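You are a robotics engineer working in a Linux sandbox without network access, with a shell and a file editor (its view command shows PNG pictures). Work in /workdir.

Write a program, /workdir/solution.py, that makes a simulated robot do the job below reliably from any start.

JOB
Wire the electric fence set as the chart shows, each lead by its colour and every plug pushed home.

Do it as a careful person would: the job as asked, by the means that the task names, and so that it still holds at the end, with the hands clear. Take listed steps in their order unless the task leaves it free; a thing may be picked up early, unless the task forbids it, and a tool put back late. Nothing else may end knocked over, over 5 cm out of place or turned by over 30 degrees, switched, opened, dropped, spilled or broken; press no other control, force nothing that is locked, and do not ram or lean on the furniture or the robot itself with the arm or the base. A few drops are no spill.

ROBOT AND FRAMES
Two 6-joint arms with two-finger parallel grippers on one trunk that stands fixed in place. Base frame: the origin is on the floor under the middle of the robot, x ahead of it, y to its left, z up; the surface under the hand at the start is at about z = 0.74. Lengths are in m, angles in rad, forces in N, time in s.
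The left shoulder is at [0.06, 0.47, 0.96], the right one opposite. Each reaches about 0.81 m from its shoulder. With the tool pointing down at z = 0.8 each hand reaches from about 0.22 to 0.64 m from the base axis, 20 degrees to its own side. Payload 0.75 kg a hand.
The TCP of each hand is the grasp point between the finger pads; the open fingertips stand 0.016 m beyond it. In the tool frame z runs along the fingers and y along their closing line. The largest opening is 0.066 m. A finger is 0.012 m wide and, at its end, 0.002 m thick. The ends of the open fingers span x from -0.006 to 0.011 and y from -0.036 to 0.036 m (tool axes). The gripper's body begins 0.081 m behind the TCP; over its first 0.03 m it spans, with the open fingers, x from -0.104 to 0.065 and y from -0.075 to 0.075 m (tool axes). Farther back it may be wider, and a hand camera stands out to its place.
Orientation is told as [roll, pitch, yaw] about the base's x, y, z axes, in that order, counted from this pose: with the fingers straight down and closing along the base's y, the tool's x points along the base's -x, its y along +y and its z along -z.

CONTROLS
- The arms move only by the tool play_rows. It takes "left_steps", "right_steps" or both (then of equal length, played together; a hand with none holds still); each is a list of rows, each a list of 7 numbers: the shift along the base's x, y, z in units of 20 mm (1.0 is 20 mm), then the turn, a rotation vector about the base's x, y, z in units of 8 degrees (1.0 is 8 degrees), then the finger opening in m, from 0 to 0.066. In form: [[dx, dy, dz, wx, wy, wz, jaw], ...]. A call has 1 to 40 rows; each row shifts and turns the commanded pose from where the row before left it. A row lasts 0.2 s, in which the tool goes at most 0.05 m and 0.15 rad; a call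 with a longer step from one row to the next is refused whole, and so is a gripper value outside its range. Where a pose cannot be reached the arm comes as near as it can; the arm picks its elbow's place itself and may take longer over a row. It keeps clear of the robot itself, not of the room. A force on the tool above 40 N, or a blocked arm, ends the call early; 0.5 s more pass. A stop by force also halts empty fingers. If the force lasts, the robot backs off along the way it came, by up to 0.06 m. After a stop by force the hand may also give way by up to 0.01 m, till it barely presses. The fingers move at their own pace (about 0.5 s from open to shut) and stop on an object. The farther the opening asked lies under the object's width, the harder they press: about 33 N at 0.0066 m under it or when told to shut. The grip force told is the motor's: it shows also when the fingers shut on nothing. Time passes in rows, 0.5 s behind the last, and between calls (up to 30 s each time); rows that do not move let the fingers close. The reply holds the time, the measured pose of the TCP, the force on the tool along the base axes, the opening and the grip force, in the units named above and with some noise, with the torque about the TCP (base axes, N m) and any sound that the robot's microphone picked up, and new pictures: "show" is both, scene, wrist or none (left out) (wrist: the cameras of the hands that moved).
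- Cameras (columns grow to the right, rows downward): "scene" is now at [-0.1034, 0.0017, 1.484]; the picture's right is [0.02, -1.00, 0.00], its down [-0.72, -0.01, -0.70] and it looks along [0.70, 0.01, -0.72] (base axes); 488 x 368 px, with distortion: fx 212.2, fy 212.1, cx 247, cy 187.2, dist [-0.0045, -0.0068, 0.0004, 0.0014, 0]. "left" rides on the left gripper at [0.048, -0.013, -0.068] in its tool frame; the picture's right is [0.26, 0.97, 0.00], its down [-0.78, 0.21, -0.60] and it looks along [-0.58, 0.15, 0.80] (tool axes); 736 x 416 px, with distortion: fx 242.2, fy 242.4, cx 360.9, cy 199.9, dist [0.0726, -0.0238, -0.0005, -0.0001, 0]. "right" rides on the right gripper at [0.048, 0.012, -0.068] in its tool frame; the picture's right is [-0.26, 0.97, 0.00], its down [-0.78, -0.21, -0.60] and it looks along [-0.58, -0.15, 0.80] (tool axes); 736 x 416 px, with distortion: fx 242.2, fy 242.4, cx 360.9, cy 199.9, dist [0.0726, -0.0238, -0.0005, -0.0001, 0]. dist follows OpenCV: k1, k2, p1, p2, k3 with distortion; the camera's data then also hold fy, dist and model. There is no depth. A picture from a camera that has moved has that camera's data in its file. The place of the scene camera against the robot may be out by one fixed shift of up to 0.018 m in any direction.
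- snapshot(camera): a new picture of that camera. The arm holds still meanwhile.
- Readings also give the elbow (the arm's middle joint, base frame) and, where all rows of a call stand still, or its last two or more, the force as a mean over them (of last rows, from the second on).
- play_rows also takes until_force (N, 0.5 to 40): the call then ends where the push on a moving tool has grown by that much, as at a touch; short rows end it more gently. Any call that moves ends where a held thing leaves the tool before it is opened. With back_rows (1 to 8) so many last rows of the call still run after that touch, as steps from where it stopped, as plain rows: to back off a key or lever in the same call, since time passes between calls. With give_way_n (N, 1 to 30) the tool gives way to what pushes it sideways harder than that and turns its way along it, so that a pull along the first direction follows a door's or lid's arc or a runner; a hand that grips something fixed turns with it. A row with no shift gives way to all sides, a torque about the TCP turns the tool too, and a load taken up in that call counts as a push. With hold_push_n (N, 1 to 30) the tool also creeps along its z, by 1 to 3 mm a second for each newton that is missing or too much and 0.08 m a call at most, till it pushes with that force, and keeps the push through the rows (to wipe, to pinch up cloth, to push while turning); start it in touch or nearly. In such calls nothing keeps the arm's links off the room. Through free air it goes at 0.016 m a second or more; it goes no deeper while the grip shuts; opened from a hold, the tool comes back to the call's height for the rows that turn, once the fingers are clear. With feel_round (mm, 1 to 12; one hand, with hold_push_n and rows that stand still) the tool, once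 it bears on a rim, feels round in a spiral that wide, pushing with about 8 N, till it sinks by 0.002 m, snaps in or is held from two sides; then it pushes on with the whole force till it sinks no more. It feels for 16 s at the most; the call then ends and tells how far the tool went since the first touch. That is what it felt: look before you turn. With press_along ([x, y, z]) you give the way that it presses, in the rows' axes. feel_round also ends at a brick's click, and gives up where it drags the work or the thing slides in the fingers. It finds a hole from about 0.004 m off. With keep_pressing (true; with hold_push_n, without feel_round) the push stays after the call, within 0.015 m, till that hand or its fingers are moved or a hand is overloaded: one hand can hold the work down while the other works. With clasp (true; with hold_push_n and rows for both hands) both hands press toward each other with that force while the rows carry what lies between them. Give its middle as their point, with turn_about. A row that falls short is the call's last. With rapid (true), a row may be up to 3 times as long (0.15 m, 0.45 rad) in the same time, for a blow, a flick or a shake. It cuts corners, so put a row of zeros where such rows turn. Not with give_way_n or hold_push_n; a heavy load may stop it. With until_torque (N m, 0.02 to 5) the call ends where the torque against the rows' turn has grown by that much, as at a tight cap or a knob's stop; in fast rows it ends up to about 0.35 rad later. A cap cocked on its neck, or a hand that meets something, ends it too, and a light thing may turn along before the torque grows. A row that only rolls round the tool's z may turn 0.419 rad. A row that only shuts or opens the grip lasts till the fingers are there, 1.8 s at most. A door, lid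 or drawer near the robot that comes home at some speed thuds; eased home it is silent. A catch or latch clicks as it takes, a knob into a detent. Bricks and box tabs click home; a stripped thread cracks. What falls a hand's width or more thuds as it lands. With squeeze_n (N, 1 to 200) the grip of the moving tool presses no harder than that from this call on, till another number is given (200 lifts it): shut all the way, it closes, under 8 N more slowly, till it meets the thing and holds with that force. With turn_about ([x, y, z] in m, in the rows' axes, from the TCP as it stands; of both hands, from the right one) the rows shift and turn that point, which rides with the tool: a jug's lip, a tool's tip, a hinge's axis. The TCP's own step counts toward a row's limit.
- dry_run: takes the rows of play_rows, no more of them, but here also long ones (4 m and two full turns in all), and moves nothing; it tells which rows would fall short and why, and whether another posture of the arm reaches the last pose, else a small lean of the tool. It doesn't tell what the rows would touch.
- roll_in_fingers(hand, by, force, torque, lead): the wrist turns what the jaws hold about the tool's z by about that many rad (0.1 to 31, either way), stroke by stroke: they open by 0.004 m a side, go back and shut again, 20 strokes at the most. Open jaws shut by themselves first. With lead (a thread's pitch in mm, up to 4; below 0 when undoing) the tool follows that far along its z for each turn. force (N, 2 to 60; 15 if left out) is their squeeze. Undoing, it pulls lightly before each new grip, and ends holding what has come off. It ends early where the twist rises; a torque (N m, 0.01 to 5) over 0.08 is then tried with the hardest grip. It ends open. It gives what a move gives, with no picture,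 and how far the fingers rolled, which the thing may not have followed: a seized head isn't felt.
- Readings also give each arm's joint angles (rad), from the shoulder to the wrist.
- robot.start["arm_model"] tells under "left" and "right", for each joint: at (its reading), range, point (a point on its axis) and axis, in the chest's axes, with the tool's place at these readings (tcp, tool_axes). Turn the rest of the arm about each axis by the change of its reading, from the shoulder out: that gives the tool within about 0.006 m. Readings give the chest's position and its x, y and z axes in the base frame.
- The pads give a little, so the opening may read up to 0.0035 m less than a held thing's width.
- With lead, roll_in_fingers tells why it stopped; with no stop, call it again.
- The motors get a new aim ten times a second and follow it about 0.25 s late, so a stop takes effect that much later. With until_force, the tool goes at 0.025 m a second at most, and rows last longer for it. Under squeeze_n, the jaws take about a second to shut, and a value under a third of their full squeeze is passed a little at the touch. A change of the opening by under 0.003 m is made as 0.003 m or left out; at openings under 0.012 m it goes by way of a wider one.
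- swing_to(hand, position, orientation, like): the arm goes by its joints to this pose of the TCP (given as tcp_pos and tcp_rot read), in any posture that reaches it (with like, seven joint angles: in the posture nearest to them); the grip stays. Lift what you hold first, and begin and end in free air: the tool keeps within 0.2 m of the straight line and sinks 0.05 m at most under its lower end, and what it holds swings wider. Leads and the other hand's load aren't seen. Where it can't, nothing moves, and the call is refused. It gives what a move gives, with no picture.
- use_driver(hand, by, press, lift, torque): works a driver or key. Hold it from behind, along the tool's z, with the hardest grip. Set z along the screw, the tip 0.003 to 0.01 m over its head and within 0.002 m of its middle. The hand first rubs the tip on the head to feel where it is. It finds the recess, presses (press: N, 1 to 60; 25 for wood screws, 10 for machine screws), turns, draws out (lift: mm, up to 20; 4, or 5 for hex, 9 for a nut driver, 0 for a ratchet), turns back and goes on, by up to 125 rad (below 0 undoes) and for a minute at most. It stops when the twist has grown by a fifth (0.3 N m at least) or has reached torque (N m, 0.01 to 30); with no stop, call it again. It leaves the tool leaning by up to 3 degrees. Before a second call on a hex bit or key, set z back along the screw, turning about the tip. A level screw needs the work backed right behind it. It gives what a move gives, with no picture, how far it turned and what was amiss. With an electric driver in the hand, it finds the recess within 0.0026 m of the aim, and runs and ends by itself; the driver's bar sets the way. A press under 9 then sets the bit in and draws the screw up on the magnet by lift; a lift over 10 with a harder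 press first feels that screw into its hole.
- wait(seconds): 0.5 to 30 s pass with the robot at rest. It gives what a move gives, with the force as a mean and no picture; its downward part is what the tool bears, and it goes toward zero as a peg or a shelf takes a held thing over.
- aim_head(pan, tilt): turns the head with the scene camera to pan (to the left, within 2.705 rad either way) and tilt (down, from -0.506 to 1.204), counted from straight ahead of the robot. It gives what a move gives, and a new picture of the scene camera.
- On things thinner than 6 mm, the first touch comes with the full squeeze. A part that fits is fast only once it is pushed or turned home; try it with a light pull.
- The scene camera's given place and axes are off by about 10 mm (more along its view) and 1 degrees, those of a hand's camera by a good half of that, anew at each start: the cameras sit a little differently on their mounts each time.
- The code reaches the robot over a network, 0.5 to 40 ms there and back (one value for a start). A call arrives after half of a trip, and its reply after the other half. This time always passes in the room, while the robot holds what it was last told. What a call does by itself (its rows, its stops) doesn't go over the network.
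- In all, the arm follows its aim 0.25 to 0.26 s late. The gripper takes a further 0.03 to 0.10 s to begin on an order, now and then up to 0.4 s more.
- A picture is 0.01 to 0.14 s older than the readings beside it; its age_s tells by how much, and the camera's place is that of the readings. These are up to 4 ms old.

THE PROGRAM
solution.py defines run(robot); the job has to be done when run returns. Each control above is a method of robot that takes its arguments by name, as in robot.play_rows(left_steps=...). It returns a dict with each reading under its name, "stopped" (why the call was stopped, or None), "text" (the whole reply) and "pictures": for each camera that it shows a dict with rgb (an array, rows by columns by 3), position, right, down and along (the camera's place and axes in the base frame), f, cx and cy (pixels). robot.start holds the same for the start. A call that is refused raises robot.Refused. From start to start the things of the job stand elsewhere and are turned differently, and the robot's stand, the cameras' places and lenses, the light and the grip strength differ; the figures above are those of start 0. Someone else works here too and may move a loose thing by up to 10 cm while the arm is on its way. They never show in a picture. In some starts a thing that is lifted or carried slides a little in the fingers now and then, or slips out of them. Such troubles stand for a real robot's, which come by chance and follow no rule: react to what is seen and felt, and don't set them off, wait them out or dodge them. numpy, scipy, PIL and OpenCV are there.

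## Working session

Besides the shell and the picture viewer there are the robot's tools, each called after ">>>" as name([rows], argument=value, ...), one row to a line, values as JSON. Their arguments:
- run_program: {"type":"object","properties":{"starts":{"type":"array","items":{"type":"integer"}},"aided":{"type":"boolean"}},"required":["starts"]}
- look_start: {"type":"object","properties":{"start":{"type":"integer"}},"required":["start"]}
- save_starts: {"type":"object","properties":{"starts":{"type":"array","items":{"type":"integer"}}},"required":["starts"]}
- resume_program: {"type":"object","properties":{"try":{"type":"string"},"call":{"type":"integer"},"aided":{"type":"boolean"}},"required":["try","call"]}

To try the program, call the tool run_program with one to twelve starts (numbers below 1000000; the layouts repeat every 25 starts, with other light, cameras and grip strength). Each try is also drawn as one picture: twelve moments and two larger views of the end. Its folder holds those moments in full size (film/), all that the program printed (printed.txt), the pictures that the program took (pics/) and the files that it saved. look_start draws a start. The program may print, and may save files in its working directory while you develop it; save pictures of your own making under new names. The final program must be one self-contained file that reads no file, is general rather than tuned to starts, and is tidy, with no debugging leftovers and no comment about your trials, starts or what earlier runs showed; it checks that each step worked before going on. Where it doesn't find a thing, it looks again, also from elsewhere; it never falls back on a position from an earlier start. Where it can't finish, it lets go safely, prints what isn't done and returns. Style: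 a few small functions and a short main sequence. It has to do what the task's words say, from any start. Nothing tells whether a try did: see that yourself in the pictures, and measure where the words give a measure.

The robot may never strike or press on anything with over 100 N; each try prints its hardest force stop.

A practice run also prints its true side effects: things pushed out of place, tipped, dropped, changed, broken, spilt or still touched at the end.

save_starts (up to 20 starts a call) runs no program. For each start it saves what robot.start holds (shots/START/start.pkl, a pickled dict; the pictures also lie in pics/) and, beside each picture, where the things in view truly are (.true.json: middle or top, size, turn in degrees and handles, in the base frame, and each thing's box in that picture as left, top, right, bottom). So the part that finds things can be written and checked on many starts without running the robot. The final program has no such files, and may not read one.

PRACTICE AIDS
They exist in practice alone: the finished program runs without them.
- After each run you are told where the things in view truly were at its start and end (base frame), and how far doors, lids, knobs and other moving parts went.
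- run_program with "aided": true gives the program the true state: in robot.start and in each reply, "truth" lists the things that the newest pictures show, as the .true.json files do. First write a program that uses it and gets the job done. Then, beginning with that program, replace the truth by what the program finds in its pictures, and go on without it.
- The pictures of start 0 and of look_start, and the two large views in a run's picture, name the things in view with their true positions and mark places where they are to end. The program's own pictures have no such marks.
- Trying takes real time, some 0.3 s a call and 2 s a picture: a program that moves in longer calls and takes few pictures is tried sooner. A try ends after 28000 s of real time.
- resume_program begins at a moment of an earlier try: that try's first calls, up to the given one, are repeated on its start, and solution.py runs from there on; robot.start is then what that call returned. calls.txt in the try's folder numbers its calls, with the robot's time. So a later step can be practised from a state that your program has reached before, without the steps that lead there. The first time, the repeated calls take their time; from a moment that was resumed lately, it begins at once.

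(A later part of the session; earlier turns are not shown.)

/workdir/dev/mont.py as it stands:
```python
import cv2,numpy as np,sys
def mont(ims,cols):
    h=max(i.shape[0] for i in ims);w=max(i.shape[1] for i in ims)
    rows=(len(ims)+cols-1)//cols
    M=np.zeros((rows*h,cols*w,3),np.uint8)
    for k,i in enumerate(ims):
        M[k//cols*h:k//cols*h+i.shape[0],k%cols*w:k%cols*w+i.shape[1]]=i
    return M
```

```bash
cd /workdir; cat dev/src/p2_vision.py dev/src/p4_board.py
```

```text
# ---------------------------------------------------------------- seeing

def peaks(score, least, spacing):
    return np.argwhere((score > least) & (score == cv2.dilate(score, np.ones((spacing, spacing)))))


def fit_outline(score, outlines, start, steps, doubt=1):
    """Moves convex outlines, given in pixels by outlines(x), till they cover the most score.

    Returns x and by how much the score inside stands out from that around them (2 at best)."""
    corners = np.concatenate(outlines(start))
    size = np.clip(np.ptp(corners, axis=0), 0, 400).astype(int) + 80
    low = corners.min(0).astype(int) - 40
    patch = cv2.resize(cv2.warpAffine(score, np.c_[np.eye(2), -low], size.tolist()), None, fx=3, fy=3)

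    def cover(z):
        mask = np.zeros(patch.shape, np.uint8)
        for points in outlines(start + z * steps):
            cv2.fillConvexPoly(mask, cv2.convexHull((((points - low) * 3 + 1) * 16).astype("i4")), 1, shift=4)
        return mask

    def loss(z):
        mask = cover(z)
        return doubt * z @ z - cv2.mean(patch, mask)[0] * cv2.countNonZero(mask) / 9

    z = np.zeros(len(start))
    for stride in (1.0, -0.4):
        simplex = z + stride * np.eye(len(z) + 1, len(z), -1)
        z = minimize(loss, z, method="Nelder-Mead", options=dict(initial_simplex=simplex, xatol=0.02, fatol=1)).x
    mask = cover(z)
    away = cv2.distanceTransform(1 - mask, cv2.DIST_L2, 3) / np.sqrt(mask.sum() + 1)
    halo = ((away > 0.05) & (away < 0.22)).astype(np.uint8)
    return start + z * steps, cv2.mean(patch, mask)[0] - cv2.mean(patch, halo)[0]


def finger_shadow(views):
    """Positive where all the pictures are dark, as they are on the fingers."""
    red = np.max([view.rgb[..., 0] for view in views], 0).astype("f4")
    return np.clip((0.62 * np.percentile(red, 85) - red) / 30, -1, 1).astype("f4")


def fit_mount(view, mount, shadow):
    """Shifts the camera's place on the gripper till the open fingertips are where the pictures show them."""
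    fingers = [(FINGER + [0, OPEN / 2, 0]) * [1, side, 1] for side in (1, -1)]
    for reach in (70, 45):
        window = np.zeros_like(shadow)
        for finger in fingers:
            cv2.circle(window, view.project(finger[1:3].mean(0), mount).astype(int), reach, 1, -1)
        shift, _ = fit_outline(shadow * window, lambda x: [view.project(f, pose(x) @ mount) for f in fingers],
                               np.zeros(3), 0.006)
        mount = pose(shift) @ mount
    return mount


def find_rings(view, board, scales):
    """The pixels at which the bright ring of a socket shows."""
    step = 0.0006
    x, y, z = carry(np.linalg.inv(board), view.camera[:3, 3])
    away = np.hypot(x, z)
    face = carry(board, plane(0, y + np.arange(-1.5 * away, 1.5 * away, step), np.arange(-0.07, 0.07, step)))
    grey = view.sample(np.sqrt(view.rgb.mean(2) + 5), face)
    best = np.zeros_like(grey)
    for scale, size in itertools.product(scales, (0.00275, 0.00375)):
        radius = np.hypot(*np.mgrid[-22:23, -22:23]) * step / scale
        disc = (radius < 0.0085) / np.sum(radius < 0.0085)
        ring = np.exp(-0.5 * ((radius - size) / np.hypot(0.0005, 0.85 * away / view.focal[0] / scale)) ** 2)
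        ring -= np.sum(ring * disc)
        mean = cv2.filter2D(grey, -1, disc)
        spread = np.sqrt(np.abs(cv2.filter2D(grey * grey, -1, disc) - mean * mean) + 0.01)
        match = cv2.filter2D(grey, -1, ring * disc) / spread / np.sqrt(np.sum(ring * ring * disc))
        best = np.maximum(best, match * (spread < 0.2 * mean))
    rings = []
    for i, j in peaks(best[2:-2, 2:-2], 0.78, 15):
        weight = np.maximum(best[i:i + 5, j:j + 5] - 0.75 * best[i + 2, j + 2], 0)
        rings.append(view.project(np.tensordot(weight / weight.sum(), face[i:i + 5, j:j + 5], 2)))
    return rings


def colour_score(view, colour):
    """From 1 where a pixel has the colour to -1 where it has not, judged against the table's wood."""
    some = view.rgb.reshape(-1, 3)[::23].astype(float)
    wood = some[(some[:, 0] > 1.3 * some[:, 2]) & (some[:, 0] > 1.05 * some[:, 1]) & (some[:, 0] > 110)]
    wood = np.median(wood, 0) if len(wood) > 200 else WOOD
    r, g, b = cv2.split(cv2.GaussianBlur(((view.rgb + 5.0) / (wood + 5)).astype("f4"), (0, 0), 0.6))
    redder, bluer = np.log(r / g), np.log(b / g)
    margins = {"yellow": [-bluer - 2 * redder - 0.3, 2 * (redder + 0.38), g - 0.3],
               "black": [1.5 * (0.47 - r + 0.25 * bluer), 0.4 - abs(redder + 0.1), 0.55 - abs(bluer - 0.22)],
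               "red": [redder - 0.35],
               "blue": [bluer - 0.68, -redder - 0.25],
               "green": [-redder - 0.42, 0.3 - bluer]}
    return np.clip(np.min(margins[colour], 0) / 0.15, -1, 1)


def plug_parts():
    """The corners of a plug's body and of its sleeve, about the body's middle; x runs toward the pin."""
    signs = np.array(list(itertools.product((-1, 1), repeat=3)))
    body = [signs * ([BODY / 2, 0.0063, 0.0063] - 0.0018 * (1 - keep)) for keep in np.eye(3)]
    circle = np.c_[np.zeros(8), np.cos(np.arange(8) * np.pi / 4), np.sin(np.arange(8) * np.pi / 4)]
    sleeve = [circle * radius - [BODY / 2 + back, 0, 0] for back, radius in ((0, 0.0042), (0.011, 0.003))]
    return np.concatenate(body), np.concatenate(sleeve)


def fit_plug(view, score, guess, steps, doubt=1):
    """The plug's pose near a guess, and how well it stands out; steps tells how free each shift and turn is."""
    parts, free = plug_parts(), np.eye(6)[np.flatnonzero(steps)]

    def place(x):
        return guess @ pose(*np.split(x @ free, 2))

    x, contrast = fit_outline(score, lambda x: [view.project(carry(place(x), part)) for part in parts],
                              np.zeros(len(free)), free @ steps, doubt)
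    return place(x), contrast


def find_plugs(view, colour, board, shadow):
    """The poses of the plugs of a colour that lie on the table in plain view, the clearest first."""
    plain = (cv2.dilate(shadow, np.ones((5, 5))) < 0).astype("f4")
    score = colour_score(view, colour) * plain
    table = carry(board, plane(np.arange(-0.36, -0.018, 0.001), np.arange(-0.62, 0.62, 0.001), PLUG_Z - SOCKET_Z))
    flat = view.sample(score + 1, table) - 1
    thick = cv2.blur(flat, (9, 9)) + 0.5 * cv2.blur(flat, (19, 19)) - 0.5 * np.maximum(cv2.blur(flat, (61, 61)), -0.4)
    spine = plane(np.arange(-0.02, 0.021, 0.002), [-0.002, 0.002], 0)
    tail = plane(np.arange(-0.04, -0.029, 0.002), np.arange(-0.008, 0.009, 0.001), -0.001)
    found = []
    for spot in sorted(peaks(thick, 0.8, 21), key=lambda spot: -thick[tuple(spot)])[:6]:
        frames = [pose(table[tuple(spot)], [0, 0, yaw]) for yaw in np.arange(12) * np.pi / 12]
        along = max(frames, key=lambda frame: view.sample(score, carry(frame, spine)).sum())
        fits = [fit_plug(view, score, along @ pose(turn=[0, 0, yaw]), [0.004, 0.003, 0, 0, 0, 0.2]) for yaw in (0, np.pi)]
        plug, contrast = max(fits, key=lambda fit: fit[1] + 0.2 * view.sample(score, carry(fit[0], tail)).max(1).mean())
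        in_front = (np.linalg.inv(board) @ plug)[0, 3] < -0.015
        if contrast > 1.1 and in_front and view.sample(plain, carry(plug, spine * 1.4)).mean() > 0.9:
            found.append((contrast, plug))
    return distinct([plug for _, plug in sorted(found, key=lambda fit: -fit[0])])


def distinct(plugs):
    return [plug for n, plug in enumerate(plugs) if all(distance(plug, other) > 0.013 for other in plugs[:n])]


def locate_board(view):
    """Roughly where the energizer's middle socket is, from the green and the yellow box in the scene picture."""
    xs, ys = np.arange(0.35, 0.8, 0.004), np.arange(-0.7, 0.5, 0.004)
    points = plane(xs, ys, 0.81)
    green, yellow = [view.sample(colour_score(view, colour) + 1, points) for colour in ("green", "yellow")]
    green, yellow = cv2.blur(green, (47, 25)), np.roll(cv2.blur(yellow, (31, 23)), 90, 1)
    both = cv2.GaussianBlur(green * yellow, (0, 0), 3)
    return points[np.unravel_index(both.argmax(), both.shape)][:2] - [0.06, 0] if both.max() > 0.3 else None


class Board:
    """The pose of the row of devices and both arms' errors, filtered from the sockets that the hands see."""

    def __init__(self, arms, place):
        spread = np.r_[0.02, 0.005, 0.005, [0.045] * 3, [0.003] * 3, [0.002] * 3, [0.008] * 3]
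        self.arms, self.state = arms, np.r_[place, 0, np.zeros(30)]
        self.plugs, self.wired = {colour: [] for colour in CHART}, set()
        self.cover = np.diag(np.r_[0.035, 0.015, 0.01, spread, spread] ** 2)

    def frame(self, state=None):
        x, y, yaw = (self.state if state is None else state)[:3]
        return pose([x, y, SOCKET_Z], [0, 0, yaw])

    def socket(self, name):
        return self.frame() @ pose([0, SOCKETS[name], 0])

    def local(self, frame):
        """A pose's place before and along the row, and its heading."""
        return gap(np.eye(4), np.linalg.inv(self.frame()) @ frame)[[0, 1, 5]]

    def lying(self, x, y, yaw=0.0):
        return self.frame() @ pose([x, y, PLUG_Z - SOCKET_Z], [0, 0, yaw])

    def is_clear(self, tool):
        """Whether the gripper keeps off the devices, and off the plugs in them, in this pose."""
        row, wired = np.arange(-0.46, 0.46, 0.008), [SOCKETS[name] for name in self.wired]
        walls = [(0.06, row, 0.1), (0, row, 0.07), (-0.015, row, -0.04), (-0.022, wired, 0.006), (-0.036, wired, 0.004)]
        solid = np.concatenate([plane(x, ys, np.linspace(-0.05, top, 12)).reshape(-1, 3) for x, ys, top in walls])
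        x, y, z = carry(np.linalg.inv(tool) @ self.frame(), solid).T
        fingers = (z < 0.02) & (abs(x - 0.003) < 0.016 - 0.37 * z) & (abs(y) < 0.023 - 0.37 * z)
        rail = (z < -0.066) & (abs(x) < 0.036) & (abs(y) < 0.081)
        housing = (z < -0.075) & (abs(x + 0.02) < 0.09) & (abs(y) < 0.042)
        return not np.any(fingers | rail | housing)

    def span(self, arm):
        first = 3 + 15 * self.arms.index(arm)
        return slice(first, first + 15)

    def predict(self, arm, view):
        """The sockets' pixels in a view, and how they change with the state."""
        def pixels(state):
            camera = arm.tool(view.q, state[self.span(arm)]) @ arm.mount
            return view.project(carry(self.frame(state), plane(0, list(SOCKETS.values()), 0)), camera)
        now = pixels(self.state)
        return now, np.stack([(pixels(self.state + step) - now) * 1e5 for step in np.eye(33) * 1e-5], -1)

    def update(self, arm, views, scales=(1.0,)):
        """Takes in the rings that the views show; returns the names of their sockets."""
        for view in views:
            view.camera = arm.tool(view.q) @ arm.mount
        rings = [(n, ring) for n, view in enumerate(views) for ring in find_rings(view, self.frame(), scales)]
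        joints = np.arange(6) + self.span(arm).start
        self.cover[joints, joints] += 0.001 ** 2
        before, gain, slope = self.state, np.zeros((33, 0)), np.zeros((0, 33))
        for slack in (0.05, 0.01, 0.0):
            pixels, slopes = zip(*[self.predict(arm, view) for view in views])

            def surprise(pairs):
                slope = np.reshape([slopes[n][k] for n, k, _ in pairs], (-1, 33))
                miss = np.ravel([ring - pixels[n][k] for n, k, ring in pairs])
                noise = np.eye(len(miss)) * (0.4 + slack * np.abs(miss).max(initial=0)) ** 2
                return miss + slope @ (self.state - before), slope, slope @ self.cover @ slope.T + noise

            def cost(pairs):
                miss, _, spread = surprise(pairs)
                return miss @ np.linalg.solve(spread, miss) + np.linalg.slogdet(spread)[1] - 22 * len(pairs)

            guesses = [[]]
            for n, ring in rings:
                near = np.flatnonzero(np.linalg.norm(pixels[n] - ring, axis=1) < 140)
                guesses = sorted(guesses + [guess + [(n, k, ring)] for guess in guesses for k in near], key=cost)[:20]
            miss, slope, spread = surprise(guesses[0])
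            gain = self.cover @ slope.T @ np.linalg.inv(spread)
            self.state = before + gain @ miss
        self.cover = self.cover - gain @ slope @ self.cover
        for each in self.arms:
            each.error = self.state[self.span(each)]
        for view in views:
            view.camera = arm.tool(view.q) @ arm.mount
        return [list(SOCKETS)[k] for _, k, _ in guesses[0]]
```

```bash
cd /workdir; cat dev/wrap.py; cat dev/exp1.py; cat dev/tpush.py; cat dev/dbg.py; ls runs; ls runs/* | head -80
```

```text
"""dev wrapper: logs calls and the core's steps"""
import sys;sys.path.insert(0,'/workdir/dev')
import core,pickle,numpy as np,time,traceback,copy,shutil
from core import gap,pose
LOG=[];S=dict(n=0,t=0,truth=None,board=None,F=[])
def out(*a): print('%d|%.0f'%(S['n'],S['t']),*a)
def mm(x,d=1): return '['+' '.join('%.*f'%(d,v*1e3) for v in np.ravel(x))+']'
def pp(P): return '(%.0f %.0f %.0f)'%tuple(S['board'].local(P)*[1e3,1e3,57.3])
class Proxy:
    def __init__(s,r): s.r=r;s.start=r.start;s.Refused=r.Refused;LOG.append(dict(k='start',r=r.start))
    def __getattr__(s,name):
        f=getattr(s.r,name)
        def call(**kw):
            S['n']+=1;r=f(**kw);S['t']=r.get('time',S['t'])
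            if r.get('truth') and r.get('pictures'):S['truth']=r['truth']
            if r.get('heard') or r.get('stopped'): r.get('heard')=='snap' and not r.get('stopped') or out('   *',r.get('heard') or '',(r.get('stopped') or '').split('):')[-1].split(';')[0].split('(')[0][-44:])
            LOG.append(dict(k='call',n=S['n'],name=name,kw=kw,r={k:v for k,v in r.items() if k!='pictures' or name=='aim_head'}))
            return r
        return call
def hook(owner,name,after=None,before=None):
    f=getattr(owner,name,None)
    if f is None: return
    def g(*a,**k):
        if before: before(*a,**k)
        r=f(*a,**k)
        if after: after(r,*a,**k)
        return r
    setattr(owner,name,g)
def rec(k,**kw): LOG.append(dict(k=k,n=S['n'],**kw))
def on_look(v,arm): v.n=S['n'];v.side=arm.side;v.truth=S['truth'];rec('view',view=v)
def on_update(r,b,arm,views,*a,**k):
    S['board']=b;rec('update',names=r,state=b.state.copy(),sd=np.sqrt(np.diag(b.cover)),side=arm.side,views=[v.n for v in views])
    if set(r)&b.wired: out('  RING at wired',set(r)&b.wired)
def on_move(r,arm,target,stride=0,push=None,*a,**k):
    rec('move',side=arm.side,target=target,tool=arm.tool(),push=push,q=arm.q,sag=arm.sag.copy(),fr=arm.friction.copy(),w=arm.width)
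def on_find(r,view,colour,board,*a): rec('find',view=view.n,colour=colour,plugs=r,board=board)
def on_survey(r,arm,b):
    rec('survey',side=arm.side,mount=arm.mount,shadow=arm.shadows[core.HELD],shadows=arm.shadows);out('survey',arm.side,mm(b.state[:3]),'mount',mm(arm.mount[:3,3]-arm.told_mount[:3,3]),'err',mm(arm.error[:6],0))
def on_search(r,b,colour,*a): out(colour,*[pp(p) for p in r])
def pre_pick(arm,b,colour,plug,grip,*a): S['pick']='%s %s tilt %.0f'%(arm.side[0],pp(plug),np.degrees(np.arccos(-grip[2,2])));rec('pick',side=arm.side,colour=colour,plug=plug,grip=grip)
def on_pick(r,arm,*a): out('  picked',S['pick'],'w',arm.width)
def on_detour(r,*a): out('  DETOUR',r[0].side[0],'grip',mm(r[1][:3,3],0),np.degrees(gap(core.DOWN,r[1])[3:]).round(),'to',pp(r[2]))
def on_held(r,arm,board,colour,name,grip,*a):
    V=[e['view'] for e in LOG if e['k']=='view'][-2:];view=V[1];g=pose([.014+core.PINS[colour],0,0])@r
    rec('held',view=view.n,views=[v.n for v in V],colour=colour,grip=g,prior=grip,tool=arm.tool(view.q),name=name);S['held']='%s held %s %.1f'%(name,mm(g[:3,3]),np.degrees(np.arcsin(r[0,2])))
def on_press(r,arm,socket,hold,force,*a):
    t=core.tip_at(arm,socket,hold);S['F'].append((force,t));rec('press',force=force,tip=t,socket=socket,hold=hold,side=arm.side)
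def pre_probe(*a): S['F']=[]
def on_probe(r,arm,spot,hold,strongest,*a):
    if strongest<=4: out('  ',S['held'],'touch %.1f'%(r*1e3),mm(S['F'][-1][1][1:]))
    elif r<=.0025: out('   MISS',trace())
def trace(): return ' '.join('%.0f:%.1f'%(f,t[0]*1e3) for f,t in S['F'])+' '+mm(S['F'][0][1][1:])+mm(S['F'][-1][1][1:])
def on_push(r,*a): out('   push',r,trace());rec('push',ok=r,F=list(S['F']))
hook(core.Arm,'look',on_look);hook(core.Board,'update',on_update);hook(core.Arm,'move',on_move);hook(core,'find_plugs',on_find)
hook(core,'survey',on_survey);hook(core,'search',on_search);hook(core,'pick_up',on_pick,pre_pick);hook(core,'measure_hold',on_held);hook(core,'push_home',on_push)
hook(core,'press',on_press);hook(core,'probe',on_probe,pre_probe);hook(core,'detour',on_detour)
def run(robot,main=None):
    shutil.copy(core.__file__,'core_used.py');t=time.time();so=sys.stdout;sys.stdout=open('log.txt','w',1)
    try: (main or core.run)(Proxy(robot))
    except Exception: traceback.print_exc(file=sys.stdout)
    out('real %.0f s'%(time.time()-t));pickle.dump(LOG,open('log.pkl','wb'));sys.stdout=so
    print('wired',len(S['board'].wired))
import sys;sys.path.insert(0,'/workdir/dev')
import wrap,core
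from wrap import out,mm,rec
from core import *
import core as C
def prs(arm,socket,hold,force,lat=None,slack=.001,lead=0):
    x, y, _ = socket[:3, 3] - arm.pivots[0]
    push = force * socket[:3, 0]
    waist = x * push[1] - y * push[0]
    push[1] += (np.clip(waist, -WAIST_TORQUE, WAIST_TORQUE) - waist) / x
    t=tip_at(arm,socket,hold);t[0]+=lead
    if lat is not None: t[1:]=lat
    target = socket @ pose(t) @ hold
    arm.move(target, 0.002, np.r_[push, np.cross(carry(socket, np.array([0.003, 0, 0])) - target[:3, 3], push)],slack)
    return tip_at(arm,socket,hold)
def line(arm,spot,hold,to):
    for deep in (-0.013, -0.009, -0.007, -0.006, -0.005, -0.004):
        arm.move(spot @ pose([deep, 0, 0]) @ hold, 0.015)
        if deep > -0.01 and np.linalg.norm(tip_at(arm, spot, hold)[1:]) < 0.0009: break
    arm.move(spot @ pose([to, 0, 0]) @ hold, 0.003, np.zeros(6))
def f(t): return '%.1f(%.1f,%.1f)'%tuple(t*1e3)
def F(arm): r=wrap.LOG[[i for i,e in enumerate(wrap.LOG) if e['k']=='call'][-1]]['r'];return '%.0f'%np.linalg.norm(r[arm.side+'_wrist_force'])
def trials(board,colour,names,side):
    arm=board.arms[side];plugs=C.search(board,colour,CHART[colour],0)
    for plug in sorted(plugs,key=lambda p:-arm.sign*p[1,3]):
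        grip=pose([-.003,0,GRIP_Z])@leaning(30)
        if can_grip(arm,board,plug@grip): break
    C.pick_up(arm,board,colour,plug,grip)
    for name in names:
        roll=approach(arm,board.socket(name),grip)
        if roll is None: continue
        hold=C.measure_hold(arm,board,colour,name,grip)
        for sd in (0.03, -0.03):
            arm.move(board.socket(name) @ pose([-0.018, sd, 0.045]) @ roll @ hold);board.update(arm, [arm.look()])
        S=board.socket(name)@roll;spot=S@pose([0,0,-.0065]);line(arm,spot,hold,.002);T=[tip_at(arm,spot,hold)]
        for force in (2,3,4,4): T.append(prs(arm,spot,hold,force,(0,0),.004))
        out(wrap.S['held'],'touch',*map(f,T));deep=T[-1][0]
        sight = [-0.02, 0, 0] - (hold @ arm.mount)[:3, 3];hold=pose(np.r_[deep, 0.8 * deep * sight[1:] / sight[0]]) @ hold
        for y0,z0 in [(0,0),(0,2),(0,-2),(1.5,0),(-1.5,0),(3,0),(-3,0)]:
            line(arm,S@pose([0,y0/1e3,z0/1e3]),hold,.0005);T=[tip_at(arm,S,hold)]
            for force,z,sl in [(3,0,.004),(5,0,.004),(5,1,.001),(5,2,.001),(5,3,.001),(5,1,.001),(5,0,.001),(5,-1,.001),(5,-2,.001),(5,-3,.001)]:
                T.append(prs(arm,S,hold,force,(y0/1e3,(z0+z)/1e3),sl))
                if T[-1][0]>.003: break
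            out('  ',(y0,z0),'IN' if T[-1][0]>.003 else '--',*map(f,T))
    line(arm,S,hold,.0005);arm.heard='';L=[]
    for force,z,sl in [(3,0,.004),(5,0,.004),(5,1,.001),(5,2,.001),(5,3,.001),(5,1,.001),(5,0,.001),(5,-1,.001),(5,-2,.001),(5,-3,.001)]:
        t=prs(arm,S,hold,force,(0,z/1e3),sl)
        if t[0]>.003: break
    lat=t[1:]
    try:
        for force in range(4,26,2):
            L.append('%d:%s F%s'%(force,f(prs(arm,S,hold,force,lat,.004)),F(arm)))
            if 'snap' in arm.heard: break
    except Trouble: pass
    out('  push','snap' in arm.heard,*L);prs(arm,S,hold,0);let_go(arm)
def main(robot):
    arms = [Arm(robot, "left"), Arm(robot, "right")]
    for arm in arms: arm.park()
    board = Board(arms, locate_board(View(robot.aim_head(pan=0.0, tilt=0.85)["pictures"]["scene"])))
    for arm in arms[::-1]: C.survey(arm, board)
    trials(board,'yellow',['energizer POWER','panel OUT'],0)
    trials(board,'red',['energizer FENCE'],1)
def run(robot): wrap.run(robot,main)
from dbg import *
R=Run(sys.argv[1]);lo,hi=int(sys.argv[2]),int(sys.argv[3]);C={e['n']:e for e in R.of('call')};M={e['n']:e for e in R.of('move')}
for n in range(lo,hi+1):
    c=C[n];r=c['r']
    if c['name']!='play_rows':print(n,c['name']);continue
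    h='left' if 'left_steps' in c['kw'] else 'right';e=M.get(n)
    s='%d %s rows %d F %s T %s w %.4f z %.3f'%(n,h[0],len(c['kw'][h+'_steps']),np.array(r[h+'_wrist_force']),np.array(r[h+'_wrist_torque'])*10,r[h+'_width'],r[h+'_tcp_pos'][2])
    if e: g=gap(e['target'],e['tool']);s+=' tool %s err %s %s push %s'%((e['tool'][:3,3]*1e3).round(1),g[:3]*1e3,np.degrees(g[3:]),None if e['push'] is None else round(np.linalg.norm(e['push'][:3])))
    print(s,(r['stopped'] or '')[:18])
import sys;sys.path.insert(0,'/workdir/dev')
from core import *
import pickle,glob
from mont import mont
np.set_printoptions(precision=1,suppress=True,linewidth=200)
class Run:
    def __init__(s,name):
        s.dir=glob.glob('/workdir/runs/*%s'%name)[0] if '_' in str(name) else glob.glob('/workdir/runs/%03d_*'%int(name))[0]
        s.L=pickle.load(open(s.dir+'/log.pkl','rb'));s.V={e['n']:e['view'] for e in s.L if e['k']=='view'}
        s.sv={e['side']:e for e in s.L if e['k']=='survey'};s.start=s.L[0]['r']
    def of(s,k): return [e for e in s.L if e['k']==k]
    def board(s,n):
        st=[e for e in s.of('update') if e['n']<=n][-1]['state'];return pose([st[0],st[1],SOCKET_Z],[0,0,st[2]])
def tile(v,plugs=(),lab='',centre=None,r=None,size=200,mask=None,rgb=None,pts=()):
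    rgb=v.rgb if rgb is None else rgb
    if centre is None: k=size/736;u0=np.zeros(2);wh=(size,int(416*k))
    else: k=size/(2*r);u0=np.array(centre)-r;wh=(size,size)
    A=np.c_[np.eye(2)*k,-u0*k];im=cv2.warpAffine(np.ascontiguousarray(rgb[...,::-1]),A,wh,flags=cv2.INTER_CUBIC if k>1 else cv2.INTER_AREA)
    if mask is not None:
        m=cv2.warpAffine(mask.astype('f4'),A,wh)>0;cv2.drawContours(im,cv2.findContours(m.astype('u1'),cv2.RETR_LIST,cv2.CHAIN_APPROX_NONE)[0],-1,(255,255,0),1)
    for P,col in zip(plugs,[(255,0,255),(255,255,255),(0,255,255)]*9):
        for part in plug_parts(): cv2.polylines(im,[cv2.convexHull(((v.project(carry(P,part))-u0)*k*16).astype('i4'))],True,col,1,cv2.LINE_AA,4)
    for X in pts: cv2.drawMarker(im,tuple(((v.project(X)-u0)*k).round().astype(int).tolist()),(0,255,255),cv2.MARKER_CROSS,7)
    im=im[::-1,::-1].copy();cv2.putText(im,str(lab),(2,12),0,.42,(0,0,0),3);cv2.putText(im,str(lab),(2,12),0,.42,(255,255,255));return im
def save(ims,cols): cv2.imwrite('/tmp/m.png',mont(ims,cols))
def held(R,sel=slice(None)):
    ims=[]
    for e in R.of('held')[sel]:
        v=R.V[e['view']];c=v.project(carry(e['tool'],np.array([.008,0,.008])))
        ims.append(tile(v,[e['tool']@np.linalg.inv(e['grip'])],'%d %s'%(v.n,e['colour']),c,60,mask=R.sv[v.side]['shadow']))
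    return ims
def views(R,ns,size=490):
    ims=[]
    for n in ns:
        n=min(R.V,key=lambda m:abs(m-n));v=R.V[n];P=sum([e['plugs'] for e in R.of('find') if e['view']==n],[])
        try: pts=carry(R.board(n),plane(0,list(SOCKETS.values()),0))
        except IndexError: pts=()
        ims.append(tile(v,P,n,size=size,pts=pts))
    return ims
if __name__=='__main__':
    R=Run(sys.argv[1])
    if sys.argv[2]=='held': save(held(R)[:32],8)
    else: save(views(R,list(map(int,sys.argv[2:]))),3)
003_start0
004_start0
005_start0
006_start0
007_start0
008_start0
009_start0
010_start0
011_start0
012_start0
012_start13
012_start18
012_start20
012_start3
012_start7
013_start0
014_start0
014_start3
015_start0
015_start18
015_start3
016_start3
017_start0
017_start13
017_start18
017_start20
017_start3
017_start7
018_start0
018_start13
019_start0
019_start13
runs/003_start0:
calls.txt
film
film.png
log.pkl
pics
printed.txt
solution.py

runs/004_start0:
calls.txt
film
film.png
log.pkl
pics
printed.txt
solution.py

runs/005_start0:
calls.txt
film
film.png
log.pkl
pics
printed.txt
solution.py

runs/006_start0:
calls.txt
film
film.png
log.pkl
pics
printed.txt
solution.py

runs/007_start0:
calls.txt
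film
film.png
log.pkl
pics
printed.txt
solution.py

runs/008_start0:
calls.txt
film
film.png
log.pkl
pics
printed.txt
solution.py

runs/009_start0:
calls.txt
film
film.png
pics
printed.txt
solution.py

runs/010_start0:
calls.txt
film
film.png
log.pkl
pics
printed.txt
solution.py

runs/011_start0:
calls.txt
film
film.png
log.pkl
pics
printed.txt
solution.py
```

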